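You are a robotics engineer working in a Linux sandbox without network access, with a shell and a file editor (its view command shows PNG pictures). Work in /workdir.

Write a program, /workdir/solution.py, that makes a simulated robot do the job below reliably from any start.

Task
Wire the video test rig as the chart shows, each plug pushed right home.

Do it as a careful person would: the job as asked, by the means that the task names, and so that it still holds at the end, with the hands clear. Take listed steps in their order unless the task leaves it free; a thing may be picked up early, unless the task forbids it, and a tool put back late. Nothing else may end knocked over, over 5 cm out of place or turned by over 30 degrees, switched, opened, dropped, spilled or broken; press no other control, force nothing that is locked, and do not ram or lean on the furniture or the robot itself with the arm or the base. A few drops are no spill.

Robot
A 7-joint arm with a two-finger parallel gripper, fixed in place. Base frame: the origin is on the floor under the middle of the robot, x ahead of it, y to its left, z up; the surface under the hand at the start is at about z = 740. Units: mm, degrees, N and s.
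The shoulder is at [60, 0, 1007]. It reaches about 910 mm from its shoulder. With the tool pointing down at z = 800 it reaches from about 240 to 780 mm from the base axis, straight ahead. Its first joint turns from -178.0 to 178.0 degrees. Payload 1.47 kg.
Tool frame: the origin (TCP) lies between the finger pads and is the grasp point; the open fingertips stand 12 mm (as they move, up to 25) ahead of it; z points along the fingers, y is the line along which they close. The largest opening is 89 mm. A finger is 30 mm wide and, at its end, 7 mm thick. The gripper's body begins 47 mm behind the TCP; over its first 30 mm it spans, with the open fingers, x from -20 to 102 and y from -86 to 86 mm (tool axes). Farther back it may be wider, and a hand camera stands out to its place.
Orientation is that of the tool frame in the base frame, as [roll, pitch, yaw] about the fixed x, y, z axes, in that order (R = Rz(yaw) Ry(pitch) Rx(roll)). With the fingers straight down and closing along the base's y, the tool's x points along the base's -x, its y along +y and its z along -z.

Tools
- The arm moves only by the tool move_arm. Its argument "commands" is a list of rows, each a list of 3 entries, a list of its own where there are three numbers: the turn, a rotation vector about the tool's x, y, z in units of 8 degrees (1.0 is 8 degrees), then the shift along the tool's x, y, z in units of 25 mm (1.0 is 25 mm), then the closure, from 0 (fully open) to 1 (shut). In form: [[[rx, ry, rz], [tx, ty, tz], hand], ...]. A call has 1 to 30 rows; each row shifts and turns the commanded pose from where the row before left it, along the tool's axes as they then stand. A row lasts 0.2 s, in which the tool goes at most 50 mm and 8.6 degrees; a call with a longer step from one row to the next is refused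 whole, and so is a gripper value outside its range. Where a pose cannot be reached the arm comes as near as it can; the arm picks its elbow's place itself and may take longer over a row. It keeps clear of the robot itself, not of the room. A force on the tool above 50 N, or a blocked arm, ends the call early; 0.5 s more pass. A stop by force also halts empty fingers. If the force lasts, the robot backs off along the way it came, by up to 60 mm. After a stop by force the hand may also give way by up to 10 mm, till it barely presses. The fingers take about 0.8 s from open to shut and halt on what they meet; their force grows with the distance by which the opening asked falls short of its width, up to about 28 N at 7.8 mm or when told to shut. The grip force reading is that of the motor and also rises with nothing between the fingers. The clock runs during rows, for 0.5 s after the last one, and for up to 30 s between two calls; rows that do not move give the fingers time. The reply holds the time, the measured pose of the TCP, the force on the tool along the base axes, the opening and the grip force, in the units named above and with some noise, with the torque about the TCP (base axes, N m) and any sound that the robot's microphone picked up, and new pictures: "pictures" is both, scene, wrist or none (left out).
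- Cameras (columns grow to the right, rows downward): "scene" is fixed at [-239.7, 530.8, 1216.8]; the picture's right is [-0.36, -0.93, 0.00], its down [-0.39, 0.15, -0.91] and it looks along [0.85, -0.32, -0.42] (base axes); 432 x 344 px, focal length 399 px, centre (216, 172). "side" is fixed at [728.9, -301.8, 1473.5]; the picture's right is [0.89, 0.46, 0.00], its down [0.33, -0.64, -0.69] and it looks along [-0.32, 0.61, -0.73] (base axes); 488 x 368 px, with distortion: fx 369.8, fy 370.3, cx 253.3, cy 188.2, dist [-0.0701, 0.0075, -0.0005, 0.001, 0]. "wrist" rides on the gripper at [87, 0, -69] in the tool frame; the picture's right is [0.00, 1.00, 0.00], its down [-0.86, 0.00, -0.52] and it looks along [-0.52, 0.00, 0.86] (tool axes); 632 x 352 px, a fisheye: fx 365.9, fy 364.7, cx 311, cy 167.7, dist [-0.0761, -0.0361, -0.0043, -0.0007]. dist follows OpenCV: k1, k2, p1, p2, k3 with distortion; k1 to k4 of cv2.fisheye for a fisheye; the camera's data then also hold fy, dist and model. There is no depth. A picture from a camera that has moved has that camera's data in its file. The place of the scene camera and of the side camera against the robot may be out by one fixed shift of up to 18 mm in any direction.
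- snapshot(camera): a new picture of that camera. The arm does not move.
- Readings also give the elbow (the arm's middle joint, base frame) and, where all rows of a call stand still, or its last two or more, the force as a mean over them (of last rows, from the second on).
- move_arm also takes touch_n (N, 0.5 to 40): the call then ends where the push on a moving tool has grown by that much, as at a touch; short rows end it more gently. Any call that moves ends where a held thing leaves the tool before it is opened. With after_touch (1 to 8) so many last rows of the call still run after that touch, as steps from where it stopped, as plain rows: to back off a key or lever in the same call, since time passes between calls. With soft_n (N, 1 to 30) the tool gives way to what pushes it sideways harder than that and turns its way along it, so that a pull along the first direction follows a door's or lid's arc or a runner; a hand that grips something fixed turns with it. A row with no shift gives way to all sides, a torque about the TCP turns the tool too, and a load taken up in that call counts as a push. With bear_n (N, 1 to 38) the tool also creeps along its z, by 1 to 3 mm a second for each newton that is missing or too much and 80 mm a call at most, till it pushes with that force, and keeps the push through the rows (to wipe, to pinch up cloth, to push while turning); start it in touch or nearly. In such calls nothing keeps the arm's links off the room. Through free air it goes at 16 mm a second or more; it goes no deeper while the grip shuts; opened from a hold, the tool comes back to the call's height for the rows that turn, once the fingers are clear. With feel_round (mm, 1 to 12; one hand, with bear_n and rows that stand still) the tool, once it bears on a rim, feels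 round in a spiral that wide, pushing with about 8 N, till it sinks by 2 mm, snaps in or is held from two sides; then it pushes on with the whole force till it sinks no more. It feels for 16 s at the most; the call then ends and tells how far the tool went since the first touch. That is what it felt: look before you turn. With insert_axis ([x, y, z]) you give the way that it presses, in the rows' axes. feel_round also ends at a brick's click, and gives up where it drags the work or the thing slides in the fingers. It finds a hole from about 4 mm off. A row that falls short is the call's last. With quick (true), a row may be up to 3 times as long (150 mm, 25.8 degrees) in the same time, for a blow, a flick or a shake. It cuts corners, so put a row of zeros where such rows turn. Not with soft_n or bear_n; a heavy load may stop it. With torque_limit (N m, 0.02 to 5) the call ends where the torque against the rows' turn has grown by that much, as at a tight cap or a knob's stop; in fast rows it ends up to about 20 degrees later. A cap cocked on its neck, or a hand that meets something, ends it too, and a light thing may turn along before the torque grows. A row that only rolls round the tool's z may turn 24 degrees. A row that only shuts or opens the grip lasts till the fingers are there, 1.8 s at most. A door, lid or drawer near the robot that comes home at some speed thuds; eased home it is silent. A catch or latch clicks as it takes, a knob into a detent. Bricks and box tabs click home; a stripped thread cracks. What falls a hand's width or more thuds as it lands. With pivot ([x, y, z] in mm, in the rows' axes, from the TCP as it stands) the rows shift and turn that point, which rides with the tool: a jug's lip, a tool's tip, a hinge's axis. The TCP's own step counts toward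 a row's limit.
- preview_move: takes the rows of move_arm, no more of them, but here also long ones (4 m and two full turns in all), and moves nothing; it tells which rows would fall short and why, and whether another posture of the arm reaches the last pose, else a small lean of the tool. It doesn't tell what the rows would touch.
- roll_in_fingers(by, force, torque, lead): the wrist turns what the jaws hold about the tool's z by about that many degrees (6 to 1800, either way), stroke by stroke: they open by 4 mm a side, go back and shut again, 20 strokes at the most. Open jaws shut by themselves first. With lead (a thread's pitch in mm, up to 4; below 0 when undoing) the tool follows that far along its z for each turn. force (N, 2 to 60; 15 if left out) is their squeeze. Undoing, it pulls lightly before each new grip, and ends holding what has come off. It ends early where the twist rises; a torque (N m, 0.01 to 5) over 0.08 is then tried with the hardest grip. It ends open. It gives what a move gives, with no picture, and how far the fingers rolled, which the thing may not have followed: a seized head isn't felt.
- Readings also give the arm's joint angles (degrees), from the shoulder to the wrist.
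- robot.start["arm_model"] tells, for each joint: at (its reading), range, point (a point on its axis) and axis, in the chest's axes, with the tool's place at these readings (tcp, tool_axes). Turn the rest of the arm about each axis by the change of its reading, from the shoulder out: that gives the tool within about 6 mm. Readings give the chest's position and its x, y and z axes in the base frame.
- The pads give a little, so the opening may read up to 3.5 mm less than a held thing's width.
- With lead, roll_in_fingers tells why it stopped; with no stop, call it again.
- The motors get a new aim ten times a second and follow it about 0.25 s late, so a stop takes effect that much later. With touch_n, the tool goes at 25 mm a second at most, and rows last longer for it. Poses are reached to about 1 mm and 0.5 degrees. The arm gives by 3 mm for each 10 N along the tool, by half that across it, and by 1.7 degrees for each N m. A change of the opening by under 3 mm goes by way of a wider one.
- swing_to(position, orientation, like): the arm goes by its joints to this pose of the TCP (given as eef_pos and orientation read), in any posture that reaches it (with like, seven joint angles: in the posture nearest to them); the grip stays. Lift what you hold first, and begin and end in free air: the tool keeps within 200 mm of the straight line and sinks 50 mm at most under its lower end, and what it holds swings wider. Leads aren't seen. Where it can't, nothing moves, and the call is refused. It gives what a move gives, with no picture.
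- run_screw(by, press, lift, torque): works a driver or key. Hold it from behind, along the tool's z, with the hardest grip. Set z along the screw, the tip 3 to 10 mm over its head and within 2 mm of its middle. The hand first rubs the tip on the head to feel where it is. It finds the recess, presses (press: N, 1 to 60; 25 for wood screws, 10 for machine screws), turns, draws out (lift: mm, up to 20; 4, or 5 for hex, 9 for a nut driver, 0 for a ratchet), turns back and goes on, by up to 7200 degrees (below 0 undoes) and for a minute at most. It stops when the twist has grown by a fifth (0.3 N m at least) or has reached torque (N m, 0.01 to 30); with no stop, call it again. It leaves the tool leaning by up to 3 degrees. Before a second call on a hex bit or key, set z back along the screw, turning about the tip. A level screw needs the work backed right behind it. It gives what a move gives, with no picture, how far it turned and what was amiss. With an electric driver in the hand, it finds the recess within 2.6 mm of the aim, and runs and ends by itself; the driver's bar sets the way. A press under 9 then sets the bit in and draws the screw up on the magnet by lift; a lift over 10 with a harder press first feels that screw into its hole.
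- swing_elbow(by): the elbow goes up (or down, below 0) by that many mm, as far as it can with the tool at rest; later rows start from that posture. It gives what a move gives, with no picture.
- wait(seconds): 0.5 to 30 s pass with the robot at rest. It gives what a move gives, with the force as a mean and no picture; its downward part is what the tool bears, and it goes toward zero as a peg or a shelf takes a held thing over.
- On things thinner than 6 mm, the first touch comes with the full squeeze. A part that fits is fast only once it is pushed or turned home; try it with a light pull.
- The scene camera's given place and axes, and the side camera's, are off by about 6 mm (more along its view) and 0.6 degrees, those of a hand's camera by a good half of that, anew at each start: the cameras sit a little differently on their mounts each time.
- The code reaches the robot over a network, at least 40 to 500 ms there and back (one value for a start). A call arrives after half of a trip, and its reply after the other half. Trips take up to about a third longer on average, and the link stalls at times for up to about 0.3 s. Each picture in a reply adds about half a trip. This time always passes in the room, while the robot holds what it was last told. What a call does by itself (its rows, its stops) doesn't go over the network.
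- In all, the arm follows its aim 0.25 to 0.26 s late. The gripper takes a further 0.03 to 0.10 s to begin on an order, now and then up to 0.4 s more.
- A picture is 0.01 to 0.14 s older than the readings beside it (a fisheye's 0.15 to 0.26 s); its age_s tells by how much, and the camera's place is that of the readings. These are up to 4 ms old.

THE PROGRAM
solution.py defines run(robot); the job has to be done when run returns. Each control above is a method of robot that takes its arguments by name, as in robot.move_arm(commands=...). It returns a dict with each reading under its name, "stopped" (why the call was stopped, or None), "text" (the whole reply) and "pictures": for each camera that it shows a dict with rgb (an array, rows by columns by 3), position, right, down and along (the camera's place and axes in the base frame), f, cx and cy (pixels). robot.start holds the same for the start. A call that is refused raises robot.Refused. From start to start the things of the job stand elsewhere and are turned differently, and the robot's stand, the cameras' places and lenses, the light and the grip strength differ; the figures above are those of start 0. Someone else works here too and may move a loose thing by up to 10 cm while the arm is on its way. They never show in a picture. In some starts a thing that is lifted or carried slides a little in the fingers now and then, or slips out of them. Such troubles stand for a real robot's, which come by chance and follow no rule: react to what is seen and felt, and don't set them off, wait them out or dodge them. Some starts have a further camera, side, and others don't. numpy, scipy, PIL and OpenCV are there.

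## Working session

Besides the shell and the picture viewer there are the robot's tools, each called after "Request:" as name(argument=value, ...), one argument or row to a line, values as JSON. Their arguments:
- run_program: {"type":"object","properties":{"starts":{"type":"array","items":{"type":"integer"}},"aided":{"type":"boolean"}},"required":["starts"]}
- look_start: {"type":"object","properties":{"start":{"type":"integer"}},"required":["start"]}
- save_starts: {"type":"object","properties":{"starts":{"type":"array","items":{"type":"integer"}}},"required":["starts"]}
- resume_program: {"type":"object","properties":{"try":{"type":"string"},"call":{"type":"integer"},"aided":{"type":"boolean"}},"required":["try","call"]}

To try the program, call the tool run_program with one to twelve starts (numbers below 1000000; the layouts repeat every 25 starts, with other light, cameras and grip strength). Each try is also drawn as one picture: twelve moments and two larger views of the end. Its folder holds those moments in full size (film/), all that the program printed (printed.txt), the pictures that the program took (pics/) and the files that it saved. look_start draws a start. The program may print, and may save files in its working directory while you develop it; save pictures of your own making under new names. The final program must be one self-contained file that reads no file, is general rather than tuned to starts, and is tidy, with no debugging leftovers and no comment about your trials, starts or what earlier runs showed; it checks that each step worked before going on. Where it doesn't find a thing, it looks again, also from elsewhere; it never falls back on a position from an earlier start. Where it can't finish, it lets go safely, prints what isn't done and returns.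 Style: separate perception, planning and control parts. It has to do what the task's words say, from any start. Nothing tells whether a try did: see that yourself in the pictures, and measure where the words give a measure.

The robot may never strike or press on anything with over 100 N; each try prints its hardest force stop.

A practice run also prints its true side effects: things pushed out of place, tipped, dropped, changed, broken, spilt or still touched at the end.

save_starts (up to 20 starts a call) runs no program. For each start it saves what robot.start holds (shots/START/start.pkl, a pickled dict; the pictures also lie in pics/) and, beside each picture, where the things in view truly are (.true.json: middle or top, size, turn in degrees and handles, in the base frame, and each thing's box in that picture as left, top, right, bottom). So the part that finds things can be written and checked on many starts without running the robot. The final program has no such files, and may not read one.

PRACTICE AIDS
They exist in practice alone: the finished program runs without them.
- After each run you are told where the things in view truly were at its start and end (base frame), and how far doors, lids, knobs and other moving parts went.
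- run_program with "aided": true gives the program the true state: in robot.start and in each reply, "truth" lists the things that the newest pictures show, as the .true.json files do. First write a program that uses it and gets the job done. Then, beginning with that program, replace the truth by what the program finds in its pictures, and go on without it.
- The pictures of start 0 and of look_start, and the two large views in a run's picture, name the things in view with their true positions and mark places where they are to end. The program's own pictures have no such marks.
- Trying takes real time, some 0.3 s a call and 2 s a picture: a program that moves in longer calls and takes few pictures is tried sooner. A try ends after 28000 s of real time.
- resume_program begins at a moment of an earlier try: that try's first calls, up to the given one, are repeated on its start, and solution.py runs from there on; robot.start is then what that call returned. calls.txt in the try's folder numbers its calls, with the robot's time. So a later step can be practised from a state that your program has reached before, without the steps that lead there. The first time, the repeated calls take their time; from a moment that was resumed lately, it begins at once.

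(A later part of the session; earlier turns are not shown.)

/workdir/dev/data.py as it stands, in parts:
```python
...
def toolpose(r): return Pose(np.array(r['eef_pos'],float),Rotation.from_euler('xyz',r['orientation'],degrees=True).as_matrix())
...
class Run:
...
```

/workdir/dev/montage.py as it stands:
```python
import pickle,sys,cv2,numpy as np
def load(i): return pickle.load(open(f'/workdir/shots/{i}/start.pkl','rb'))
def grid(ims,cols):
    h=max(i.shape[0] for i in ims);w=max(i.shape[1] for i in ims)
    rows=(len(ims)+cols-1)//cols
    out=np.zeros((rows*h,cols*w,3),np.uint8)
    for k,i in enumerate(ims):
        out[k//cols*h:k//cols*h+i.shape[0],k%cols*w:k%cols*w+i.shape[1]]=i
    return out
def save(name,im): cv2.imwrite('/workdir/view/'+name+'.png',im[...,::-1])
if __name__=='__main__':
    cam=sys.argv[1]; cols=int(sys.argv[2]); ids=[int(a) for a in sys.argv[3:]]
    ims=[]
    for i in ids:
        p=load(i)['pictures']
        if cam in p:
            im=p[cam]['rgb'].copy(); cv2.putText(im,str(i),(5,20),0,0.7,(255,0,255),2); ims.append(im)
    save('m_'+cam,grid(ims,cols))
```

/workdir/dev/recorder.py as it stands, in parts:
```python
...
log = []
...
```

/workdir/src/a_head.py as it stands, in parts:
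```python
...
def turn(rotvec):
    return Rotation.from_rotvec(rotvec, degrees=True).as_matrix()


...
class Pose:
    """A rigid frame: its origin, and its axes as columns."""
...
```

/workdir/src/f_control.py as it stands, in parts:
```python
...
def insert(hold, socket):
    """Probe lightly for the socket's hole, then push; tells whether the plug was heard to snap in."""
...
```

```bash
cd /workdir && cat src/c_bench.py
```

```text
# =============================================================================
# Perception: plugs and leads
# =============================================================================

@dataclass(eq=False)
class Plug:
    """A plug: the middle of its body, the way its pin points, and the socket that it is in, if any."""
    colour: int
    centre: np.ndarray
    azimuth: float
    pitch: float = 0.0
    socket: int = None

    @property
    def heading(self):
        return direction(self.azimuth, self.pitch)

    @property
    def pose(self):
        return Pose(self.centre, tool_axes(self.azimuth, self.pitch) * [1, -1, -1])

    @property
    def nose(self):
        return self.centre + PLUG_LENGTH / 2 * self.heading

    @property
    def tip(self):
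        return self.nose + PIN_LENGTH[self.colour] * self.heading

    @property
    def tail(self):
        return self.centre - (PLUG_LENGTH / 2 + BOOT_LENGTH) * self.heading

    def placed(self, pose):
        """The same plug at another pose."""
        heading = pose.axes[:, 0]
        return Plug(self.colour, pose.origin, azimuth_of(heading), np.degrees(np.arcsin(heading[2])))


@dataclass(eq=False)
class Lead:
    """Two plugs and points along the cable from the first to the second."""
    plugs: tuple
    cable: np.ndarray

    def cable_from(self, plug):
        return self.cable if plug is self.plugs[0] else self.cable[::-1]

    def mate_of(self, plug):
        return self.plugs[plug is self.plugs[0]]


def seated_plug(socket, gap=0.0):
    """A plug in line with this socket, so far from being home."""
    return Plug(SOCKET_COLOURS[socket], SOCKET_PLACES[socket] - [0, PLUG_LENGTH / 2 + gap, 0], INWARD, socket=socket)


class BenchMap:
    """What several views agree on at each point over the bench: red, yellow, black."""

    LOW, CELL, SHAPE = np.array([-240.0, -426.0, -7.0]), np.array([1.5, 1.5, 4.5]), (624, 288, 20)
    BLACK = 2

    def __init__(self, views):
        self.views = views
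        coarse = 6
        rows, columns = (np.arange(-1, n // coarse + 1) * coarse + (coarse - 1) / 2 for n in self.SHAPE[:2])
        layers = [np.dstack([view.paint, view.black, view.clear]) * view.clear[..., None] for view in views]
        levels = []
        for level in range(self.SHAPE[2]):
            points = self.LOW + self.CELL * grid(rows, columns, [level])[:, :, 0]
            total = 0.0
            for view, layer in zip(views, layers):
                nearness = (300.0 / np.linalg.norm(points - view.pose.origin, axis=-1)) ** 3
                fine = cv2.resize(np.dstack([view.pixels(points), nearness]).astype(np.float32), None,
                                  fx=coarse, fy=coarse)[coarse:-coarse, coarse:-coarse]
                total = total + cv2.remap(layer, fine[..., :2], None, cv2.INTER_LINEAR) * fine[..., 2:]
            levels.append(total)
        totals = np.moveaxis(np.stack(levels, 2), -1, 0)
        self.shares = totals[:3] / (totals[3] + 1e-3)
        self.unseen = (totals[3] < 0.02).astype(np.float32)

    def sample(self, volume, points):
        cells = np.moveaxis((points - self.LOW) / self.CELL, -1, 0)
        return ndimage.map_coordinates(volume, cells, order=1)

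    def plug_likeness(self, colour, centres, headings):
        """How well plugs at these places would explain the map; 1 at best."""
        sides = np.cross(UP, headings)

        def share(channel, along, across):
            offsets = grid(along, across).reshape(-1, 2, *[1] * centres.ndim)
            points = centres + offsets[:, 0] * headings + offsets[:, 1] * sides
            return self.sample(self.shares[channel], points).mean(0)

        body = share(colour, np.linspace(-12, 12, 7), [-4.5, 0, 4.5])
        around = (2 * share(colour, [-10, 0, 10], [-9, 9]) + share(colour, [-17, 17], [-5, 5])) / 3
        boot = share(self.BLACK, [-17, -19.5, -22], [-1, 1])
        off_bench = share(self.BLACK, [-20, 0], [-14, 14])
        return 0.7 * body + 0.3 * boot - 0.3 * around - 0.5 * off_bench


def plug_guesses(bench, colour):
    """Rough poses of the plugs of one colour with their likeness, the likeliest first."""
    thick = ndimage.uniform_filter(bench.shares[colour], (7, 7, 1))
    thick += 0.1 * ndimage.uniform_filter(bench.shares[colour], (13, 13, 3))
    spots = bench.LOW + bench.CELL * np.argwhere((thick > 0.7) & (thick == ndimage.maximum_filter(thick, (7, 7, 9))))
    azimuths, pitches, along, across = np.moveaxis(
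        grid(np.arange(-180, 180, 7.5), [-25, 0, 25], np.arange(-10, 11, 2), [-2, 0, 2]).reshape(-1, 4), -1, 0)
    headings = direction(azimuths, pitches)
    guesses = []
    for spot in spots:
        centres = spot + along[:, None] * headings + across[:, None] * np.cross(UP, headings)
        likeness = bench.plug_likeness(colour, centres, headings) - 0.001 * np.abs(pitches)
        best = likeness.argmax()
        guesses.append((likeness[best], Plug(colour, centres[best], azimuths[best], pitches[best])))
    return sorted(guesses, key=lambda guess: -guess[0])


def bevelled_box(size, bevel):
    signs = grid([-1, 1], [-1, 1], [-1, 1]).reshape(-1, 1, 3)
    return (signs * (np.array(size) / 2 - bevel * (1 - np.eye(3)))).reshape(-1, 3)


BODY_CORNERS = bevelled_box([PLUG_LENGTH, PLUG_WIDTH, PLUG_WIDTH], 1.5)


def outside_by(corners, pixels):
    """How far the pixels lie outside the convex outline of the corners; negative within it."""
    hull = corners[cv2.convexHull(corners.astype(np.float32), returnPoints=False)[:, 0]]
    normals = (np.roll(hull, -1, 0) - hull)[:, ::-1] * [1, -1]
    normals /= np.linalg.norm(normals, axis=1, keepdims=True) + 1e-9
    return (pixels @ normals.T - (hull * normals).sum(1)).max(1)


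def fit_plug(plug, views, doubt):
    """Fit a plug's outline to the views; doubt is how far its x, y, z, azimuth and pitch may be out.

    Gives the fitted plug and the share of its outline that shows its colour.
    """
    def moved(x):
        return replace(plug, centre=plug.centre + x[:3], azimuth=plug.azimuth + x[3], pitch=plug.pitch + x[4])

    patches = []
    for view in views:
        corners = view.pixels(plug.pose.apply(BODY_CORNERS))
        margin = 4.0 * view.focal[0] / np.linalg.norm(plug.centre - view.pose.origin)
        low, high = np.floor(corners.min(0) - margin), corners.max(0) + margin
        pixels = grid(np.arange(low[0], high[0]), np.arange(low[1], high[1])).reshape(-1, 2)
        pixels = pixels[(outside_by(corners, pixels) < margin) & (view.at(view.clear, pixels) > 0.5)]
        if len(pixels):
            patches.append((view, pixels, view.at(view.paint, pixels)[:, plug.colour]))
    if not patches:
        return plug, 0.0
    seen = np.concatenate([paint for _, _, paint in patches])

    def drawn(x):
        corners = moved(x).pose.apply(BODY_CORNERS)
        outside = np.concatenate([outside_by(view.pixels(corners), pixels) for view, pixels, _ in patches])
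        return 0.5 - 0.5 * np.tanh((outside - x[5]) / 0.8)

    scale = np.array([*doubt, 0.5])
    x = least_squares(lambda x: np.concatenate([(drawn(x) - seen) / 0.7, x / scale]), np.zeros(6),
                      x_scale=scale, ftol=1e-4, max_nfev=20).x
    return moved(x), float(np.average(seen, weights=drawn(x) + 1e-9))


def rested(plug):
    """A loose plug as it must lie, with one or both ends on the bench unless it is clearly higher."""
    pitch = plug.pitch if abs(plug.pitch) > 5 and plug.centre[2] > 7.5 else 0.0
    height = PLUG_WIDTH / 2 + PLUG_LENGTH / 2 * abs(np.sin(np.radians(pitch)))
    if plug.centre[2] > height + 3.5:
        height = plug.centre[2] - 1.0
    return replace(plug, centre=np.array([*plug.centre[:2], height]), pitch=pitch)


def end_shifts(view, plug):
    """How far the rear and the front edge of a plug's body are seen ahead of where they should be."""
    shifts = np.arange(-13, 13, 0.1)
    tint = socket_contrast(view)[..., plug.colour] / np.sqrt(view.rgb.mean(-1) + 5)
    found = []
    for end in (-1, 1):
        points = plug.pose.apply(grid(end * PLUG_LENGTH / 2 + shifts, np.arange(-4, 4.1, 0.5), [4.0]))
        slope = ndimage.gaussian_filter1d(view.sample(tint, points).mean((1, 2)), 7, order=1)
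        found.append(shifts[(-end * slope).argmax()])
    return np.array(found)


def seating_gap(views, socket):
    """How far the plug in a socket stands out, from the view that is most nearly above it."""
    plug = seated_plug(socket)
    above = min(views, key=lambda view: np.linalg.norm((view.pose.origin - plug.centre) * [1, 2, 0]))
    return -end_shifts(above, plug)[0]


def find_plugs(bench, colour):
    """The plugs of one colour that the map shows, loose or in sockets."""
    plugs = []
    for likeness, guess in plug_guesses(bench, colour):
        known = any((np.abs(plug.pose.local(guess.centre)) < [20, 9, 20]).all() for plug in plugs)
        if likeness < 0.5 or known or len(plugs) == (SOCKET_COLOURS == colour).sum():
            continue
        plug, _ = fit_plug(guess, bench.views, (4, 4, 6, 10, 15))
        inside = np.flatnonzero((np.abs(plug.nose - SOCKET_PLACES) < [5, PIN_LENGTH[colour], 7]).all(1))
        plugs.append(replace(plug, socket=int(inside[0])) if len(inside) else rested(plug))
    return plugs


def follow_cable(evidence, bench, plug, steps):
    """The likeliest courses of a plug's cable over so many steps: their points and their costs."""
    bends = grid(np.arange(-30, 31, 6), [-12, 0, 12]).reshape(-1, 2)
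    stiffness = (bends[:, 0] / 28) ** 2 + (bends[:, 1] / 50) ** 2
    paths, angles, costs = plug.tail[None, None], np.array([[plug.azimuth + 180, -plug.pitch]]), np.zeros(1)
    for _ in range(steps):
        angles = (angles[:, None] + bends).reshape(-1, 2)
        angles[:, 1] = np.clip(angles[:, 1], -60, 60)
        parents = np.arange(len(angles)) // len(bends)
        points = paths[parents, -1] + CABLE_STEP * direction(*angles.T)
        costs = (costs[:, None] + stiffness).ravel() + 3 * (1 - bench.sample(evidence, points)) ** 2
        order = np.argsort(costs)
        cells = np.column_stack([points / [3, 3, 8], angles[:, 0] % 360 / 20])[order] // 1
        keep = order[np.sort(np.unique(cells @ [1e9, 1e6, 1e3, 1], return_index=True)[1])[:400]]
        paths = np.concatenate([paths[parents[keep]], points[keep, None]], 1)
        angles, costs = angles[keep], costs[keep]
    return paths, costs


def trace_cables(bench, plugs):
    """For each two of these plugs of one colour, the cost and the course of the likeliest cable between them."""
    evidence = np.maximum(bench.shares[plugs[0].colour], 0.5 * bench.unseen)
    halves = [follow_cable(evidence, bench, plug, round(CABLE_LENGTH / 2 / CABLE_STEP)) for plug in plugs]
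    cables = {}
    for i, j in itertools.combinations(range(len(plugs)), 2):
        (a, cost_a), (b, cost_b) = halves[i], halves[j]
        way_a, way_b = (a[:, None, -1] - a[:, None, -2]) / CABLE_STEP, (b[:, -2] - b[:, -1]) / CABLE_STEP
        gap, way = b[:, -1] - a[:, None, -1], (way_a + way_b) / 2
        along = (gap * way).sum(-1)
        aside = (gap - along[..., None] * way) / [3, 3, 8]
        joint = (along / 7) ** 2 + (aside ** 2).sum(-1) + 3 * ((way_a - way_b) ** 2).sum(-1)
        costs = cost_a[:, None] + cost_b + np.minimum(joint, 40)
        k, m = np.unravel_index(costs.argmin(), costs.shape)
        cables[i, j] = costs[k, m], np.concatenate([a[k], b[m, -2::-1]])
    return cables


class LeadTracker:
    """Tells which plugs of one colour share a cable, from all surveys so far."""

    def __init__(self, colour):
        self.colour = colour
        self.count = int((SOCKET_COLOURS == colour).sum())
        self.plugs, self.doubts = [], {}

    def note_move(self, plug, moved):
        self.plugs = [moved if known is plug else known for known in self.plugs]

    def _earlier_doubt(self, plugs, pairs):
        """What spoke against these pairs before, given that plugs mostly stay where they are."""
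        if not self.plugs:
            return sum(min(0.1 * np.linalg.norm(plugs[i].centre - plugs[j].centre), 12) for i, j in pairs)
        shifts = [[6 * np.log1p(np.linalg.norm(new.centre - old.centre) / 4) for old in self.plugs] for new in plugs]
        return min(sum(row[k] for row, k in zip(shifts, was))
                   + self.doubts[frozenset(frozenset((was[i], was[j])) for i, j in pairs)]
                   for was in itertools.permutations(range(self.count)))

    def find_leads(self, bench):
        """The leads that the map shows, or None if a plug is missing."""
        plugs = find_plugs(bench, self.colour)
        if len(plugs) < self.count:
            return None
        cables = trace_cables(bench, plugs)
        ranked = sorted((sum(min(cables[pair][0], 60) for pair in pairs) + self._earlier_doubt(plugs, pairs), pairs)
                        for pairs in pairings(list(range(self.count))))
        least, best = ranked[0]
        print("DBG trace", self.colour, [round(cables[p][0]) for p in best], "margin", round(ranked[1][0] - least))
        self.plugs = plugs
        self.doubts = {frozenset(map(frozenset, pairs)): doubt - least for doubt, pairs in ranked}
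        return [Lead((plugs[i], plugs[j]), cables[i, j][1]) for i, j in best]
```

```bash
cd /workdir && cat dev/data.py dev/recorder.py dev/calls.py dev/sm.py dev/story.py dev/pv.py; ls runs; ls runs/010_start5
```

```text
import sys,json,time,pickle,glob; sys.path.insert(0,'/workdir/dev')
from montage import save, grid as mgrid
from sol import *
import sol
np.set_printoptions(suppress=True,precision=2,linewidth=200)
def getlog(name): return pickle.load(open(glob.glob(f'/workdir/runs/{name}')[0]+'/log.pkl','rb'))
def toolpose(r): return Pose(np.array(r['eef_pos'],float),Rotation.from_euler('xyz',r['orientation'],degrees=True).as_matrix())
def views(log):
    return [View(r['pictures']['wrist'],toolpose(r),r['opening']) for n,kw,r in log[1:] if 'wrist' in r.get('pictures',{})]
G=[1,7,10,12,13,17,21,23]
def mkview(r,rig=None,seat=None):
    v=View(r['pictures']['wrist']); t=toolpose(r)
    if rig is not None: t=rig.inverse()@t
    else: seat=t.inverse()@v.pose
    v.mount(t,seat,r['opening']); v.reply=r; return v
def views(log,rig=None,seat=None): return [mkview(r,rig,seat) for n,kw,r in log[1:] if 'wrist' in r.get('pictures',{}) and 'eef_pos' in r]
def gathered(s):
    rig,seat=pickle.load(open('/workdir/dev/cal.pkl','rb'))[s]; log=getlog(f'006_start{s}'); return views(log,rig,seat),rig,log
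def true_plugs(truth,rig):
    out=[]
    for t in truth:
        if 'plug' not in t['name']: continue
        c=int('yellow' in t['name']); az=t['yaw']+90; p=np.array(t['centre'])-2*c*direction(az)
        out.append((c,rig.local(p),wrap(az-azimuth_of(rig.axes[:,0])),t.get('tilt')))
    return out
def drawmap(B,P=(),leads=(),k=1):
    m=B.shares[:2].max(-1); b=B.shares[2][...,3]
    im=(m[0][...,None]*[255,0,0]+m[1][...,None]*[255,255,0]+b[...,None]*[0,40,110]+B.unseen[...,2,None]*[50,50,50]).clip(0,255).astype(np.uint8)
    im=cv2.resize(np.ascontiguousarray(im.transpose(1,0,2)[::-1]),None,fx=k,fy=k)
    def px(p): q=((p-B.LOW)/B.CELL)[...,:2]+.5; q[...,1]=B.SHAPE[1]-q[...,1]; return (q*k).astype(np.int32)
    for p in P: cv2.line(im,tuple(px(p.centre)),tuple(px(p.tip+5*p.heading)),(0,255,0) if p.socket is None else (255,255,255),1)
    for l,c in zip(leads,[(0,255,255),(255,255,255),(0,255,0),(255,0,255),(0,0,255)]): cv2.polylines(im,[px(l.cable)],False,c,1)
    return im
def unplain(o):
    if isinstance(o,(list,tuple)): return type(o)(unplain(x) for x in o)
    if isinstance(o,dict) and '_' in o: return getattr(sol,o['_'])(**{k:unplain(v) for k,v in o.items() if k in getattr(sol,o['_']).__dataclass_fields__})
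    return o
class Run:
    def __init__(s,name):
        s.dir=sorted(glob.glob(f'/workdir/runs/*{name}'))[-1]; s.log=pickle.load(open(s.dir+'/log.pkl','rb')); s.notes=unplain(pickle.load(open(s.dir+'/notes.pkl','rb')))
        s.rig,s.seat=[n[1:] for n in s.notes if n[0]=='cal'][0]; s.surveys=[n[1:] for n in s.notes if n[0]=='survey']
        s.pics=[k for k,(n,kw,r) in enumerate(s.log) if 'wrist' in r.get('pictures',{})]
        if s.dir.split('/')[-1]<'009':
            rig=s.rig; s.rig=None; V=[s.view(k) for k in s.pics if 5<=k<=10]; s.rig,s.seat,e=calibrate(find_rig(V[0]),V[0].tool.inverse()@V[0].pose,V)
    def view(s,k):
        k=max(j for j in s.pics if j<=k); r=dict(s.log[k][2]); p=dict(r['pictures']['wrist']); p['rgb']=cv2.imdecode(p['rgb'],1)[...,::-1]; r['pictures']={'wrist':p}
        return mkview(r,s.rig,s.seat)
    def bench(s,i):
        k,n,f=s.surveys[i][:3]; return BenchMap([s.view(j) for j in [j for j in s.pics if j<=k][-n:]])
    def leads(s,i): return sum([f or [] for f in s.surveys[i][2]],[])
    def truth(s,k): return true_plugs(s.log[k][2].get('truth',[]),s.rig)
def sketch(leads,k=.55,label=''):
    im=np.full((int(350*k),int(720*k),3),(70,100,130),np.uint8)
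    def px(p): return (np.stack([p[...,0]+130,10-p[...,1]],-1)*k*16).astype(np.int32)
    for p,c in zip(SOCKET_PLACES,SOCKET_COLOURS): cv2.circle(im,tuple(px(p+[0,5,0])),40,[(255,0,0),(255,255,0)][c],-1,cv2.LINE_AA,4)
    for l in leads:
        c=[(255,40,40),(255,255,0)][l.plugs[0].colour]; cv2.polylines(im,[px(l.cable)],False,c,1,cv2.LINE_AA,4)
        for p in l.plugs:
            cv2.line(im,tuple(px(p.centre)),tuple(px(p.tip)),(255,255,255),1,cv2.LINE_AA,4); cv2.line(im,tuple(px(p.centre)),tuple(px(p.tail)),(0,0,0),2,cv2.LINE_AA,4)
            cv2.fillConvexPoly(im,px(p.pose.apply([[14,6,0],[14,-6,0],[-14,-6,0],[-14,6,0]])),c,cv2.LINE_AA,4)
    cv2.putText(im,str(label),(3,im.shape[0]-5),0,.45,(255,255,255),1); im[-1]=0; im[:,-1]=0; return im


# ---- development recorder (not part of the final program) ----
_run = run
NOTES = []
log = []
np.set_printoptions(suppress=True, precision=2, linewidth=200)
def now(): return len(log) - 1
def run(robot):
    import pickle, contextlib, traceback, sys
    del log[:], NOTES[:]; log.append(("start", {}, robot.start))
    class Proxy:
        start = robot.start
        Refused = robot.Refused
        def __getattr__(self, name):
            def call(**kw):
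                try:
                    r = getattr(robot, name)(**kw)
                except robot.Refused as e:
                    log.append((name, kw, {"refused": str(e)})); raise
                log.append((name, kw, r)); return r
            return call
    class Out:
        def __init__(s): s.f = open("out.txt", "w"); s.new = True; s.last = ""
        def write(s, t):
            if s.new and t.strip(): s.f.write("[%d] " % (len(log) - 1)); s.last = ""
            s.f.write(t); s.last += t; s.new = t.endswith("\n")
        def flush(s): s.f.flush()
    out = Out()
    try:
        with contextlib.redirect_stdout(out):
            _run(Proxy())
    finally:
        out.flush()
        def plain(o):
            if isinstance(o, (list, tuple)): return type(o)(plain(x) for x in o)
            if hasattr(o, "__dataclass_fields__"): return {"_": type(o).__name__, **{k: plain(getattr(o, k)) for k in o.__dataclass_fields__}}
            return o
        for n, kw, r in log:
            for p in r.get("pictures", {}).values():
                p["rgb"] = cv2.imencode(".jpg", np.ascontiguousarray(p["rgb"][..., ::-1]), [cv2.IMWRITE_JPEG_QUALITY, 96, cv2.IMWRITE_JPEG_SAMPLING_FACTOR, cv2.IMWRITE_JPEG_SAMPLING_FACTOR_444])[1]
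        pickle.dump(log, open("log.pkl", "wb"))
        pickle.dump(plain(NOTES), open("notes.pkl", "wb"))
        print(out.last[:200])
from data import *
import re
R=Run(sys.argv[1])
for a in sys.argv[2:]:
    ks=range(int(a.split('-')[0]),int(a.split('-')[-1])+1)
    for k in ks:
        n,kw,r=R.log[k]
        if 'eef_pos' not in r: print(k,n,str(r.get('text',r))[:200]); continue
        t=R.rig.inverse()@toolpose(r); T=R.truth(k); g=t.apply([5,0,25]); tr=''
        if T and 'wrist' in r['pictures']:
            c,q,az,tl=min(T,key=lambda t:np.linalg.norm(t[1]-g)); tr=f'plug {q.round(1)} {az:.0f} {tl}'
        extra=[l for l in r['text'].split('\n') if re.search('heard|went|reach|short',l)]
        print(k,len(kw.get('commands',[])),*[f'{a}={b}' for a,b in kw.items() if a in('touch_n','bear_n','soft_n')],t.origin.round(1),'az %.1f t %.1f'%(azimuth_of(t.axes[:,0]),np.degrees(np.arcsin(t.axes[2,0]))),'F',(np.array(r.get('mean force',r['wrist_force']))@R.rig.axes).round(1),'o',r['opening'],tr,str(r['stopped'] or '')[:60],' '.join(extra)[:100])
from data import *
import re,os
verbose=len(sys.argv)>2
for d in sorted(glob.glob(f'/workdir/runs/{sys.argv[1]}*'),key=lambda d:(d.split('_start')[0],int(d.split('start')[-1].split('_')[0]))):
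    name=d.split('/')[-1]; L=open(d+'/out.txt').read().replace('DBG ','').split('\n'); W=[l.split() for l in L if len(l.split())>1]
    n=lambda k:sum(w[1]==k for w in W)
    print('==',name,*[f'{k}:{n(k)}' for k in('plug_in','probe','push_again','draw_out','unplug') if n(k)],'minmargin',min([int(w[-1]) for w in W if w[1]=='trace'] or [0]),'|',' '.join(W[-1][1:])[:40])
    for w in W:
        if w[1] in('Looking','Stopped:','unplug') or verbose and w[1] in('draw_out','push_again'): print('   ',' '.join(w)[:150].replace('Looking again: ',''))
from data import *
R=Run(sys.argv[1]); idx=[int(a) for a in sys.argv[2:]] or range(len(R.surveys))
save('z',mgrid([sketch(R.leads(i),label=f'{i} [{R.surveys[i][0]}]') for i in idx],3))
from data import *
# pv.py RUN cols scale crop(x0,y0,x1,y1|all) calls...
R=Run(sys.argv[1]); sc=float(sys.argv[3]); ims=[]
for k in sys.argv[5:]:
    im=R.view(int(k)).rgb.astype(np.uint8)
    if sys.argv[4]!='all': x0,y0,x1,y1=map(int,sys.argv[4].split(',')); im=im[y0:y1,x0:x1]
    im=cv2.resize(im,None,fx=sc,fy=sc,interpolation=cv2.INTER_CUBIC if sc>1 else cv2.INTER_AREA); cv2.putText(im,k,(4,16),0,.5,(255,0,255),2); ims.append(im)
save('z',mgrid(ims,int(sys.argv[2])))
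003_start0
004_start0
005_start0
005_start100
005_start125
005_start25
005_start50
005_start75
006_start1
006_start10
006_start12
006_start13
006_start17
006_start21
006_start23
006_start7
007_start0
008_start1
008_start2
008_start3
008_start4
008_start5
008_start6
009_start25
010_start10
010_start11
010_start12
010_start13
010_start5
010_start7
010_start8
010_start9
calls.txt
film
film.png
log.pkl
notes.pkl
out.txt
pics
printed.txt
solution.py
```

```bash
cd /workdir && sed -n 1,110p src/b_camera.py
```

```text
# =============================================================================
# Perception: pictures
# =============================================================================

def ramp(value, low, high):
    return np.clip((value - low) / (high - low), 0.0, 1.0)


class View:
    """A picture with its camera; for the hand camera also the tool's pose and the opening."""

    def __init__(self, picture):
        self.rgb = picture["rgb"].astype(np.float32)
        axes = np.column_stack([picture["right"], picture["down"], picture["along"]])
        self.pose = Pose(np.array(picture["position"], float), Rotation.from_matrix(axes).as_matrix())
        self.focal = np.array([picture["f"], picture.get("fy", picture["f"])])
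        self.centre = np.array([picture["cx"], picture["cy"]])
        self.fisheye = picture.get("model") == "fisheye"
        self.distortion = np.array(picture.get("dist", np.zeros(5)), float)
        self.tool = self.opening = None
        self.clear = np.ones(self.rgb.shape[:2], np.float32)

    def mount(self, tool, seat, opening):
        """Put the camera at its seat on the tool, and mark the pixels that the fingers hide."""
        self.pose, self.tool, self.opening = tool @ seat, tool, opening
        for side in (-1, 1):
            hull = cv2.convexHull(self.pixels(tool.apply(finger_corners(opening, side))).round().astype(np.int32))
            cv2.fillConvexPoly(self.clear, hull, 0.0)

    def pixels(self, points, pose=None):
        """Where the points lie in the picture (column, row)."""
        x, y, z = np.moveaxis((pose or self.pose).local(points), -1, 0)
        k = self.distortion
        if self.fisheye:
            radius = np.hypot(x, y) + 1e-9
            angle = np.arctan2(radius, z)
            a2 = np.minimum(angle * angle, 1.3)
            scale = angle * (1 + a2 * (k[0] + a2 * (k[1] + a2 * (k[2] + a2 * k[3])))) / radius
            x, y = x * scale, y * scale
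        else:
            x, y = x / np.maximum(z, 1.0), y / np.maximum(z, 1.0)
            r2 = np.minimum(x * x + y * y, 2.0)
            scale = 1 + r2 * (k[0] + r2 * (k[1] + r2 * k[4]))
            x, y = x * scale, y * scale
        return np.stack([x, y], -1) * self.focal + self.centre

    @staticmethod
    def at(image, pixels):
        """The image's values at these pixels; zero outside it."""
        flat = pixels.reshape(-1, 2).astype(np.float32)
        padded = np.pad(flat, ((0, -len(flat) % 1024), (0, 0))).reshape(-1, 1024, 2)
        values = cv2.remap(image, padded, None, cv2.INTER_LINEAR)
        return values.reshape(-1, *image.shape[2:])[:len(flat)].reshape(pixels.shape[:-1] + image.shape[2:])

    def sample(self, image, points):
        return self.at(image, self.pixels(points))

    @cached_property
    def paint(self):
        """Per pixel, how surely it shows red and how surely yellow plastic (0 to 1)."""
        light = self.rgb.sum(-1, keepdims=True)
        r, g, b = np.moveaxis(self.rgb / np.maximum(light, 0.7 * float(np.percentile(light, 65))), -1, 0)
        red = ramp(r - np.maximum(g, b), 0.02, 0.18) * ramp((r - g) - 1.5 * (g - b), 0.0, 0.08)
        yellow = ramp(np.minimum(r, g) - b, 0.02, 0.16) * ramp((g - b) - 1.7 * (r - g), 0.0, 0.06)
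        return np.stack([red, yellow], -1)

    @cached_property
    def black(self):
        """Per pixel, how surely it shows something black, like a plug's boot (0 to 1)."""
        light = self.rgb.max(-1)
        return 1 - ramp(light / np.percentile(light, 65), 0.35, 0.65).astype(np.float32)


# =============================================================================
# Perception: the rig and the hand camera's seat
# =============================================================================

def likely_bearing(views):
    """The azimuth, from the shoulder, in which the bench shows the most red and yellow."""
    bearings = np.arange(-120.0, 120.0, 0.4)
    places = np.arange(350.0, 800.0, 4.0)[:, None] * direction(bearings)[:, None] + [*SHOULDER[:2], BENCH_Z + 5]
    paint = sum(view.sample(view.paint, places).sum((1, 2)) for view in views)
    return float(bearings[ndimage.gaussian_filter1d(paint, 50, mode="constant").argmax()])


def socket_contrast(view):
    """Per pixel, how much redder and how much yellower than grey it is."""
    r, g, b = np.moveaxis(view.rgb, -1, 0)
    return np.stack([r - g, (r + g) / 2 - b], -1) / np.percentile(view.rgb.mean(-1), 75)


def find_dot_row(view, height, scales):
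    """Ten dots at this height, spaced and coloured like the sockets at a scale within these limits, or None."""
    contrast = cv2.GaussianBlur(socket_contrast(view), (0, 0), 1.2)
    steps = np.arange(-500, 501, 2.0)
    plane = grid(steps + view.pose.origin[0], steps + view.pose.origin[1], [height])[:, :, 0]
    yellow = view.sample(contrast[..., YELLOW] - contrast[..., RED], plane)
    spots = cv2.GaussianBlur(yellow, (0, 0), 2.0) - cv2.GaussianBlur(yellow, (0, 0), 6.0)
    peaks = (spots == ndimage.maximum_filter(spots, 11)) & (spots > 0.1) & (yellow > 0.05)
    peaks = plane[peaks][np.argsort(-spots[peaks])[:30]]
    own = np.eye(2)[SOCKET_COLOURS]

    def dots_shown(dots):
        aside = (dots[1] - dots[0]) * 0.43
        on, left, right = ((view.sample(contrast, dots + shift) * own).sum(-1) for shift in (0, -aside, aside))
        return ramp(on - np.maximum(left, right), 0.03, 0.25).sum() + 0.1 * on.sum()

    guesses = []
    for first, last in itertools.combinations(SOCKET_X[SOCKET_COLOURS == YELLOW], 2):
        for a, b in itertools.permutations(peaks, 2):
```

```bash
cd /workdir/dev && python3 sm.py 010 v; cut -c1-160 ../runs/010_start11/out.txt | grep -v trace | head -70
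```

```text
== 010_start5 plug_in:11 probe:17 push_again:8 draw_out:3 minmargin 16 | Not done: POWER 5 V, POWER 12 V.
    [234] push_again 7
    [253] push_again 8
    [270] draw_out R [218.8 -21.3 14.8] az 42.4 p -36.5
    [288] push_again 9
    [305] push_again 9
    [322] draw_out R [339.9 -61. 6.5] az 29.3 p 0.0
    [380] push_again 5
    [398] draw_out R [447.9 -19.3 80.4] az 90.7 p -19.2
    [405] the fingers shut to 0.0 mm, which is not a cable's width.
    [415] push_again 5
    [432] push_again 9
    [436] the fingers stopped 3 mm short of their place.
    [449] the plug is no longer where it was seen.
    [459] push_again 5
    [463] the fingers stopped 4 mm short of their place.
== 010_start7 plug_in:11 probe:25 push_again:1 draw_out:10 minmargin 36 | Not done: CONTROLLER VTX.
    [238] draw_out Y [ 326.1 -104.2 9.2] az 47.1 p -11.0
    [305] the pin did not find the hole.
    [317] draw_out Y [226.8 -77.2 13.9] az 116.5 p -32.1
    [335] draw_out Y [214.9 -28.7 10.1] az 144.0 p -14.9
    [342] the fingers shut to 0.0 mm, which is not a cable's width.
    [352] draw_out Y [215.3 -29.1 10.1] az 144.2 p -15.1
    [359] the fingers shut to 0.0 mm, which is not a cable's width.
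    [369] draw_out Y [216.1 -26.3 10.4] az 144.5 p -16.2
    [376] the fingers shut to 0.2 mm, which is not a cable's width.
    [388] draw_out Y [217.8 -26.9 10.1] az 143.1 p -14.9
    [395] the fingers shut to 0.1 mm, which is not a cable's width.
    [407] push_again 0
    [424] draw_out Y [217.8 -27.1 10. ] az 143.8 p -14.7
    [431] the fingers shut to 0.3 mm, which is not a cable's width.
    [443] draw_out Y [218. -27.2 9.7] az 143.4 p -13.4
    [450] the fingers shut to 0.1 mm, which is not a cable's width.
    [462] draw_out Y [217.8 -27.3 10.1] az 143.4 p -15.0
    [469] the fingers shut to 0.0 mm, which is not a cable's width.
    [479] draw_out Y [217.7 -27.2 10.5] az 143.1 p -16.8
    [503] the fingers stopped 3 mm short of their place.
== 010_start8 plug_in:10 probe:12 minmargin 29 | The rig is wired as the chart shows, wit
== 010_start9 plug_in:13 probe:12 push_again:6 draw_out:2 minmargin 25 | The rig is wired as the chart shows, wit
    [117] push_again 8
    [157] push_again 8
    [161] the fingers stopped 3 mm short of their place.
    [177] the fingers stopped 3 mm short of their place.
    [258] push_again 7
    [275] push_again 8
    [279] the fingers stopped 3 mm short of their place.
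    [295] the fingers stopped 3 mm short of their place.
    [311] the fingers stopped 3 mm short of their place.
    [323] draw_out R [495.9 -79.1 6.5] az 47.0 p 0.0
    [341] push_again 8
    [383] draw_out R [ 186.8 -108.2 6.5] az 136.0 p 0.0
    [424] push_again 8
== 010_start10 plug_in:12 probe:25 push_again:6 draw_out:4 minmargin 36 | Not done: CONTROLLER CAM.
    [181] push_again 1
    [198] push_again 1
    [215] push_again 1
    [234] push_again 1
    [250] push_again 1
    [319] draw_out Y [270.1 -49.7 6.5] az 118.4 p 0.0
    [337] draw_out Y [ 319.8 -129.2 6.5] az 135.8 p 0.0
    [361] the fingers stopped 4 mm short of their place.
    [380] the fingers shut to 0.0 mm, which is not a plug's width.
    [392] draw_out Y [ 506.5 -268.1 6.5] az -119.2 p 0.0
    [416] the fingers stopped 3 mm short of their place.
    [426] push_again 9
    [483] draw_out Y [-22.8 -54.9 8.7] az 119.2 p -9.0
== 010_start11 plug_in:14 probe:9 push_again:6 draw_out:2 minmargin 24 | Not done: CAMERA DC IN, POWER 9 V, TRANS
    [29] the fingers stopped 3 mm short of their place.
    [87] push_again 8
    [130] push_again 5
    [247] the fingers stopped 3 mm short of their place.
    [257] push_again 8
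    [261] the fingers stopped 3 mm short of their place.
    [271] push_again 8
    [275] the fingers stopped 3 mm short of their place.
    [291] the fingers stopped 4 mm short of their place.
    [307] the fingers stopped 5 mm short of their place.
    [317] push_again 8
    [321] the fingers stopped 5 mm short of their place.
    [337] the fingers stopped 7 mm short of their place.
    [347] push_again 2
    [351] the fingers stopped 4 mm short of their place.
    [361] draw_out R [ 406.3 -184.9 6.5] az 96.5 p 0.0
    [385] the fingers stopped 7 mm short of their place.
    [401] the fingers stopped 6 mm short of their place.
    [411] draw_out R [ 377.5 -185. 6.5] az 98.4 p 0.0
== 010_start12 plug_in:12 probe:18 push_again:2 draw_out:8 minmargin 24 | Not done: CAMERA DC IN.
    [239] draw_out R [209.5 -55.8 6.5] az 95.7 p 0.0
    [257] draw_out R [207. -59.3 6.5] az 78.3 p 0.0
    [275] draw_out Y [ 338.2 -123.8 6.5] az 27.7 p 0.0
    [295] push_again 0
    [339] draw_out R [204.3 -54.4 6.5] az 64.3 p 0.0
    [357] push_again 5
    [400] draw_out R [ 92.7 -49.5 6.5] az 124.0 p 0.0
    [418] draw_out R [ 147.2 -123.2 6.5] az 132.1 p 0.0
    [436] draw_out R [ 215.8 -179. 6.5] az 153.4 p 0.0
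    [460] the fingers stopped 3 mm short of their place.
    [476] the fingers stopped 3 mm short of their place.
    [486] draw_out R [ 216.9 -228.6 6.5] az -180.1 p 0.0
== 010_start13 plug_in:11 probe:11 push_again:1 draw_out:2 minmargin 78 | The rig is wired as the chart shows, wit
    [79] the fingers stopped 3 mm short of their place.
    [233] push_again 2
    [250] draw_out R [237.5 -90.9 6.5] az 58.2 p 0.0
    [293] draw_out R [121.9 -79.7 6.5] az 51.9 p 0.0
[12] DBG rig [501.13 395.55 739.62] 44.88115145902551 [ 88.13  -0.35 -69.39] 0.13601826731843403
[23] DBG gaps 
[24] DBG plug_in Y [ 362.5 -128.4    6.5] az 96.2 p 0.0 -> 8
[26] DBG close Y [ 361.4 -128.8    7. ] az 96.5 p 1.1 0.95
[26] DBG grasp [0. 0. 0.] 24 21.1 0
[29] Looking again: the fingers stopped 3 mm short of their place.
[39] DBG gaps 
[40] DBG plug_in Y [ 361.3 -127.1    6.5] az 96.7 p 0.0 -> 8
[42] DBG close Y [ 361.3 -127.8    8.8] az 96.5 p 0.0 0.95
[42] DBG grasp [0. 0. 0.] 24 21.8 0
[46] DBG hold 13.3 [-1.  -0.3] [-0.16  0.04  0.4 ]
[48] DBG carried [ 0.3 -0.1] 13.3 [-0.92 -1.06 -0.6 ]
[50] DBG probe 0 0 [ 0.04 -7.62 -0.1 ] [ 0.14  2.55 -0.6 ] 0.4
[51] DBG push True [410.26   0.08  39.71] [ -7.68 -12.11   5.3 ] False [ 0.4 -7. ]
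[62] DBG gaps 8:-0.5
[63] DBG plug_in R [273.  -72.4   6.5] az 103.5 p 0.0 -> 6
[65] DBG close R [274.3 -74.3   3.2] az 103.7 p 2.2 0.96
[65] DBG grasp [0. 0. 0.] 24 9.3 0
[69] DBG hold 12.7 [1.2 1.4] [-0.12 -0.15 -0.01]
[71] DBG carried [-0.1 -0. ] 12.7 [ 0.64 -0.07 -0.5 ]
[73] DBG probe 0 0 [ 0.43 -7.6  -0.59] [-0.35 -0.21 -0.6 ] -0.2
[75] DBG probe 0 2 [-0.1  -6.51  0.59] [-0.14 -0.85 -1.2 ] -0.1
[76] DBG push True [300.06  -0.5   40.23] [ -5.34 -15.85   4.9 ] False [ 0.1 -6.2]
[87] DBG gaps 6:0.8 8:0.9
[87] DBG push_again 8
[92] DBG hold 13.3 [ 0.4 -4.7] [ 0.37 -0.17  0.08]
[93] DBG push False [409.96  -0.44  40.08] [ -4.07 -13.16   5.  ] False [-0.  -0.5]
[104] DBG gaps 6:1.0 8:0.0
[105] DBG plug_in R [169.6 -74.    6.5] az 91.1 p 0.0 -> 5
[107] DBG close R [169.8 -74.7  10.9] az 90.7 p 1.8 0.96
[107] DBG grasp [0. 0. 0.] 24 21.8 0
[111] DBG hold 13.0 [ 0.6 -0. ] [ 0.04 -0.11  0.35]
[113] DBG carried [ 0.2 -0. ] 13.0 [-0.57  0.28  0.  ]
[115] DBG probe 0 0 [ 2.08 -9.14 -0.85] [-1.13 -0.99  0.5 ] 0.2
[117] DBG probe 0 2 [ 0.23 -6.68  2.55] [ 0.35 -0.49 -0.4 ] -0.0
[119] DBG push True [260.68  -0.41  39.46] [ -3.64 -15.42   3.7 ] False [-0.7 -4.8]
[130] DBG gaps 5:2.1 6:0.9 8:0.0
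[130] DBG push_again 5
[135] DBG hold 13.2 [ 1.3 -4.2] [-0.11 -0.57  0.89]
[136] DBG push False [260.56  -0.08  39.93] [ -3.57 -17.19   8.3 ] False [ 0.2 -1.5]
[147] DBG gaps 5:0.8 6:0.1 8:0.2
[148] DBG plug_in Y [ 37.8 -94.6   6.5] az 77.7 p 0.0 -> 2
[150] DBG close Y [ 38.3 -96.    3.5] az 77.8 p 1.3 0.96
[150] DBG grasp [0. 0. 0.] 24 22.2 0
[154] DBG hold 12.7 [-0.1  0.3] [ 0.06  0.04 -0.08]
[156] DBG carried [ 0.1 -0. ] 13.3 [ 0.35  0.35 -0.6 ]
[158] DBG probe 0 0 [-0.14 -6.39  0.3 ] [ 0.21  1.06 -1.  ] 0.2
[159] DBG push True [110.15  -0.97  39.58] [ -2.65 -16.41   6.1 ] False [ 0.1 -7.6]
[172] DBG gaps 2:0.2 5:1.7 6:1.3 8:-0.5
[173] DBG plug_in R [226.2 -83.    6.5] az 105.6 p 0.0 -> 3
[175] DBG close R [226.7 -84.5   4.6] az 105.6 p 1.6 0.96
[175] DBG grasp [0. 0. 0.] 24 12.8 0
[179] DBG hold 13.5 [0.5 0.6] [-0.01  0.04  0.26]
[181] DBG carried [-0.1 -0. ] 13.5 [-0.21 -0.64 -0.4 ]
[183] DBG probe 0 0 [-0.14 -6.7   0.  ] [ 0.42  2.41 -0.8 ] -0.0
[184] DBG push True [149.91  -0.6   39.59] [ -0.61 -11.39   5.5 ] False [-0.  -6.4]
[195] DBG gaps 2:0.9 3:0.1 5:0.7 6:0.0 8:0.2
[196] DBG plug_in Y [ -4.3 -77.9   6.5] az 122.1 p 0.0 -> 0
[198] DBG close Y [ -3.7 -79.5   4.4] az 121.4 p 1.7 0.95
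[198] DBG grasp [0. 0. 0.] 24 32.4 0
[202] DBG hold 12.9 [0.3 0.6] [-0.22 -0.26 -0.07]
[204] DBG carried [-0.1 -0. ] 12.9 [0.99 0.   0.  ]
[206] DBG probe 0 0 [ 0.29 -7.02  0.04] [ 0.64  0.5  -0.6 ] 0.1
[207] DBG push True [ 0.21 -1.54 38.43] [ -0.18 -14.21   3.8 ] False [-0.  -7.3]
[218] DBG gaps 0:0.6 2:0.6 3:0.7 5:1.5 6:0.9 8:0.4
[219] DBG plug_in Y [ 310.6 -122.4    6.5] az 134.5 p 0.0 -> 4
[221] DBG close Y [ 310.1 -123.3    6.7] az 134.7 p -5.9 0.92
[221] DBG grasp [-6. -0.  0.] 24 2.6 24
[225] DBG hold 13.3 [0.8 2.1] [-0.    0.08 -0.28]
[227] DBG carried [-0. -1.] 13.3 [-0.21  0.35  0.3 ]
```

```bash
cd /workdir/dev && cat > t10.py <<'E'
from data import *
R=Run(sys.argv[1]); a,b=map(int,sys.argv[2].split('-'))
aim=toolpose(R.log[0][2])
for k,(n,kw,r) in enumerate(R.log):
    if n=='swing_to' and 'eef_pos' in r: aim=toolpose(r)
    if n!='move_arm' or 'eef_pos' not in r: continue
    prev=aim
    for rv,tv,h in kw['commands']:
        aim=aim@Pose(np.array(tv)*25.,turn(np.array(rv)*8.))
    m=toolpose(r); e=(m.origin-aim.origin)@R.rig.axes; er=Rotation.from_matrix(m.axes@aim.axes.T).as_rotvec(degrees=True)@R.rig.axes
    if a<=k<=b: print(k,len(kw['commands']),kw.get('touch_n',''),'mv',((aim.origin-prev.origin)@R.rig.axes).round(),'err',e.round(1),er.round(1),(r['stopped'] or '')[:30],[round(p['age_s'],2) for p in r['pictures'].values()])
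    if r['stopped'] or 'out of reach' in r['text']: aim=m
E
python3 t10.py 010_start11 3-80; python3 - <<'E'
import sys; sys.path.insert(0,'/workdir/dev')
from data import *
R=Run('010_start11'); print(R.log[76][2]['text']); print(R.log[4][2]['text'][:600]);print(R.log[3][2]['text'][:600])
E
```

```text
4 1  mv [0. 0. 0.] err [-0.2  0.4  0.3] [-0.2 -0.1 -0. ]  [0.23]
5 6  mv [ 21.  88. -89.] err [ 1.7 -0.3  1.4] [-0.1 -0.2 -0. ]  [0.2]
6 4  mv [ -1.  22. -89.] err [-0.4 -0.3  2.7] [-0.1 -0.2  0.2]  [0.22]
7 11  mv [73.  7. 11.] err [-1.4 -1.4  0.5] [-0.1  0.   0. ]  [0.21]
8 7  mv [-200.   -0.    0.] err [-1.9 -1.  -0.3] [-0.  -0.1  0. ]  [0.22]
9 13  mv [-86. -51.  49.] err [-1.5 -2.4 -1.2] [0.  0.1 0.1]  [0.22]
10 10  mv [139.  51. -49.] err [-1.   0.5  1.9] [-0.2  0.   0.5]  [0.22]
11 7  mv [200.   0.   0.] err [1.1 2.2 1.5] [-0.2 -0.1  0.5]  [0.23]
12 13  mv [ 86. -50.  49.] err [-0.   0.4  0.6] [-0.2 -0.1  0.1]  [0.22]
13 9  mv [-213.  186.  146.] err [-0.8  1.5  1.5] [ 0.2 -0.1  0.4]  [0.21]
14 1  mv [0. 0. 0.] err [-0.4  1.2  1.3] [ 0.1 -0.1  0.4]  []
15 5  mv [  -0. -161. -117.] err [2.2 1.6 2.1] [-0.   0.1  0.1]  []
17 7  mv [-205.   -0.   -0.] err [ 4.  -1.4 -0.6] [ 0.1 -0.  -0.1]  [0.23]
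18 7  mv [205.   0.   0.] err [ 1.4 -1.   1.7] [ 0.   0.2 -0. ]  [0.22]
19 7  mv [205.   0.   0.] err [ 0.7 -0.9 -3.5] [ 0.   0.1 -0.1]  [0.22]
20 4  mv [  40. -110.   14.] err [ 0.7 -0.5 -0.5] [-0.1  0.  -0.1]  [0.21]
21 5  mv [-160.   -0.    0.] err [ 2.  -0.2  1.4] [ 0.  -0.1 -0. ]  [0.2]
22 6  mv [-170.   -0.    0.] err [ 2.4 -0.6  1.1] [ 0.  -0.1 -0. ]  [0.21]
23 5  mv [-160.   -0.    0.] err [ 2.5 -2.1 -0.8] [ 0.  -0.1 -0. ]  [0.23]
25 11  mv [ 339.   74. -125.] err [ 0.2 -2.1 -1.3] [-0.2 -0.1 -0.1]  [0.23]
26 3  mv [75.  8.  0.] err [ 2.4 -1.6 -1.1] [-0.2 -0.1 -0.1]  [0.22]
27 1  mv [0. 0. 0.] err [ 2.  -1.4 -1. ] [-0.2 -0.1 -0.1]  []
28 3  mv [-31.  -4. -30.] err [-0.5 -0.9 -0.9] [-0.2 -0.   0.1]  []
29 10 5 mv [  0.  -0. -45.] err [ 2.1 -0.7 -1.4] [-0.2 -0.   0. ]  []
30 1  mv [0. 0. 0.] err [ 2.1 -0.8 -1.3] [-0.2 -0.   0. ]  []
31 7  mv [  4. -13. 119.] err [-0.6 -0.2 -1.4] [-0.  0. -0.]  []
32 1  mv [0. 0. 0.] err [-0.6 -0.1 -1.9] [-0.  0. -0.]  []
33 10  mv [-347.   45.   67.] err [ 2.1 -0.2 -1.9] [ 0.3 -0.2  0.1]  [0.23]
34 7  mv [205.   0.   0.] err [-0.9 -1.2 -0.8] [ 0.3 -0.1  0.1]  [0.23]
35 7  mv [205.   0.   0.] err [ 1.9 -0.7 -2.6] [0.2 0.  0. ]  [0.21]
36 4  mv [  40. -110.   14.] err [ 0.4 -1.7  0.8] [ 0.  -0.2  0.1]  [0.23]
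37 5  mv [-160.   -0.    0.] err [ 1.1  1.7 -0.8] [ 0.  -0.2  0.1]  [0.22]
38 6  mv [-170.   -0.    0.] err [-0.6 -1.6 -1.9] [ 0.  -0.2  0.1]  [0.22]
39 5  mv [-160.   -0.    0.] err [ 0.1 -0.1  1. ] [ 0.  -0.3  0.1]  [0.21]
41 11  mv [ 338.   75. -125.] err [ 1.6 -1.1 -0.2] [-0.1 -0.  -0.1]  [0.22]
42 3  mv [74.  9.  0.] err [ 2.4 -1.7  1.4] [-0.1 -0.   0. ]  [0.23]
43 1  mv [0. 0. 0.] err [ 2.1 -1.7  1.4] [-0.1 -0.   0. ]  []
44 3  mv [-30.  -4. -30.] err [ 1.7 -0.6  0.4] [ 0.  -0.1  0.2]  []
45 10 5 mv [  0.  -0. -45.] err [ 0.8  0.1 -1.6] [-0.1 -0.   0.2]  []
46 1  mv [0. 0. 0.] err [ 0.7  0.1 -1.6] [-0.1 -0.   0.2]  [0.23]
47 3  mv [ 1.  0. 15.] err [ 1.5 -0.6 -2.2] [0. 0. 0.]  []
48 12  mv [46. 82. 16.] err [-0.1 -1.1  0.4] [-0.1 -0.   0.1]  [0.22]
49 3  mv [ 0. 15.  0.] err [0.2 0.5 0.8] [-0.1 -0.   0.1]  []
50 10 5 mv [-0. 12.  0.] err [ 0.2 -3.   0. ] [-0.2  0.2  0.2] stopped in row 8: the force on [0.23]
51 16 22.0 mv [ 0. 15.  0.] err [ 0.3 -6.8 -0.1] [-0.2 -0.   0.1]  [0.2]
52 2  mv [ 0. -7. -0.] err [ 0.   0.4 -0.3] [0.5 0.  0.2]  [0.21]
53 1  mv [0. 0. 0.] err [ 1.8 -1.4 -1. ] [ 0.2 -0.2 -0.1]  []
54 6  mv [  2. -14.  87.] err [ 0.7 -1.5 -2.2] [ 0.2 -0.2 -0.1]  []
55 1  mv [0. 0. 0.] err [ 0.1 -1.5 -2.1] [ 0.2 -0.2 -0.1]  []
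56 12  mv [-392.  -69.   67.] err [-2.7 -0.7 -1.5] [ 0.3 -0.4 -0.4]  [0.21]
57 7  mv [205.   0.   0.] err [-1.1 -3.2 -1.1] [ 0.3 -0.3 -0.2]  [0.23]
58 7  mv [205.   0.   0.] err [ 3.1 -1.4  1.2] [ 0.3 -0.3 -0.2]  [0.23]
59 4  mv [  40. -110.   14.] err [-0.9 -1.5 -2.8] [ 0.1 -0.  -0.2]  [0.21]
60 5  mv [-160.   -0.    0.] err [-3.1 -1.5 -0.6] [ 0.1 -0.3 -0.2]  [0.23]
61 6  mv [-170.   -0.    0.] err [ 0.1 -1.  -1.9] [ 0.1 -0.3 -0.2]  [0.22]
62 5  mv [-160.   -0.    0.] err [ 1.4 -0.7 -4. ] [ 0.1 -0.3 -0.2]  [0.21]
64 9  mv [ 253.  125. -125.] err [-1.8 -2.3 -0.9] [ 0.1 -0.2 -0.3]  [0.23]
65 3  mv [73. 17.  0.] err [ 0.8 -1.7 -1.7] [ 0.  -0.2 -0.3]  [0.22]
66 1  mv [0. 0. 0.] err [-0.3 -2.  -1.6] [ 0.1 -0.2 -0.3]  []
67 3  mv [-28.  -9. -30.] err [-0.3 -1.1 -2.5] [ 0.2 -0.2 -0.4]  []
68 10 5 mv [  0.  -0. -45.] err [ 0.7 -0.8 -0.9] [ 0.1 -0.2 -0.4]  []
69 1  mv [0. 0. 0.] err [ 0.8 -0.8 -0.7] [ 0.1 -0.2 -0.4]  [0.22]
70 3  mv [ 1. -1. 16.] err [ 1.3 -0.8 -1.7] [-0.1 -0.1  0.1]  []
71 9  mv [21. 31. 16.] err [ 0.7 -2.  -1.3] [ 0.2 -0.4 -0.3]  [0.23]
72 3  mv [-0. 15.  0.] err [ 0.9 -2.5 -1.9] [ 0.2 -0.4 -0.3]  []
73 7 5 mv [0. 9. 0.] err [ 0.1 -3.2 -0.7] [ 0.2 -0.4 -0.3] stopped in row 7: the force on [0.23]
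74 2  mv [-0. -5.  3.] err [ 1.2  0.  -1. ] [-0.   0.1  0.2]  []
75 7 5 mv [0. 9. 0.] err [ 0.1 -1.8 -1.2] [-0.4  0.1  0.3] stopped in row 7: the force on [0.22]
76 15 22.0 mv [ 0. 14.  0.] err [ 0.4 -7.3 -0.1] [-0.5  0.5  0.1]  [0.22]
77 2  mv [ 0. -8. -0.] err [-0.1  0.5  0. ] [ 0.1 -0.2 -0.2]  [0.21]
78 1  mv [0. 0. 0.] err [-1.1  0.1  0.2] [ 0.1 -0.2 -0.2]  []
79 5  mv [ -1. -12.  85.] err [0.7 0.4 0.9] [ 0. -0. -0.]  []
80 1  mv [0. 0. 0.] err [0.9 0.5 1.3] [ 0. -0. -0.]  []
time: 181.2
eef_pos: [691.4, 161.1, 804.4]
orientation: [-179.6, -24.2, 45.0]
wrist_force: [-15.0, -7.4, 4.9]
wrist_torque: [-0.02, 0.17, 0.14]
opening: 13.2
grip_force: 27.8
joint angles: [2.6, 36.1, 11.0, 102.8, 19.0, 22.8, -51.0]
elbow: [275.6, 18.4, 1212.7]
joints allow a turn about the tool's z of: [250.0, -170.0]
chest position: [-0.2, -0.3, 1006.9]
chest axes: [[1.0, 0.0, 0.0004], [0.0, 1.0, 0.0002], [-0.0004, -0.0002, 1.0]]
heard: snap
time: 5.2
eef_pos: [471.2, 75.5, 1051.0]
orientation: [179.9, -39.9, 10.3]
wrist_force: [-0.8, 0.3, 0.7]
mean force: [0.2, 0.04, 0.09]
wrist_torque: [-0.03, -0.02, -0.02]
opening: 88.9
grip_force: 0.1
joint angles: [-16.2, -42.0, 26.0, 152.0, 36.0, 30.1, -26.0]
elbow: [-87.8, 66.6, 1256.1]
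joints allow a turn about the tool's z of: [130.0, -220.0]
chest position: [0.2, -0.1, 1006.9]
chest axes: [[1.0, 0.0, 0.0], [0.0, 1.0, 0.0], [0.0, 0.0, 1.0]]
time: 4.1
eef_pos: [471.1, 75.1, 1050.7]
orientation: [-179.9, -40.0, 10.2]
wrist_force: [1.1, 0.7, 0.4]
wrist_torque: [0.0, 0.0, -0.02]
opening: 88.9
grip_force: 0.1
joint angles: [-16.2, -42.0, 25.9, 152.1, 36.1, 30.0, -26.0]
elbow: [-87.8, 66.6, 1256.1]
chest position: [0.2, -0.1, 1006.9]
chest axes: [[1.0, 0.0, 0.0], [0.0, 1.0, 0.0], [0.0, 0.0, 1.0]]
```

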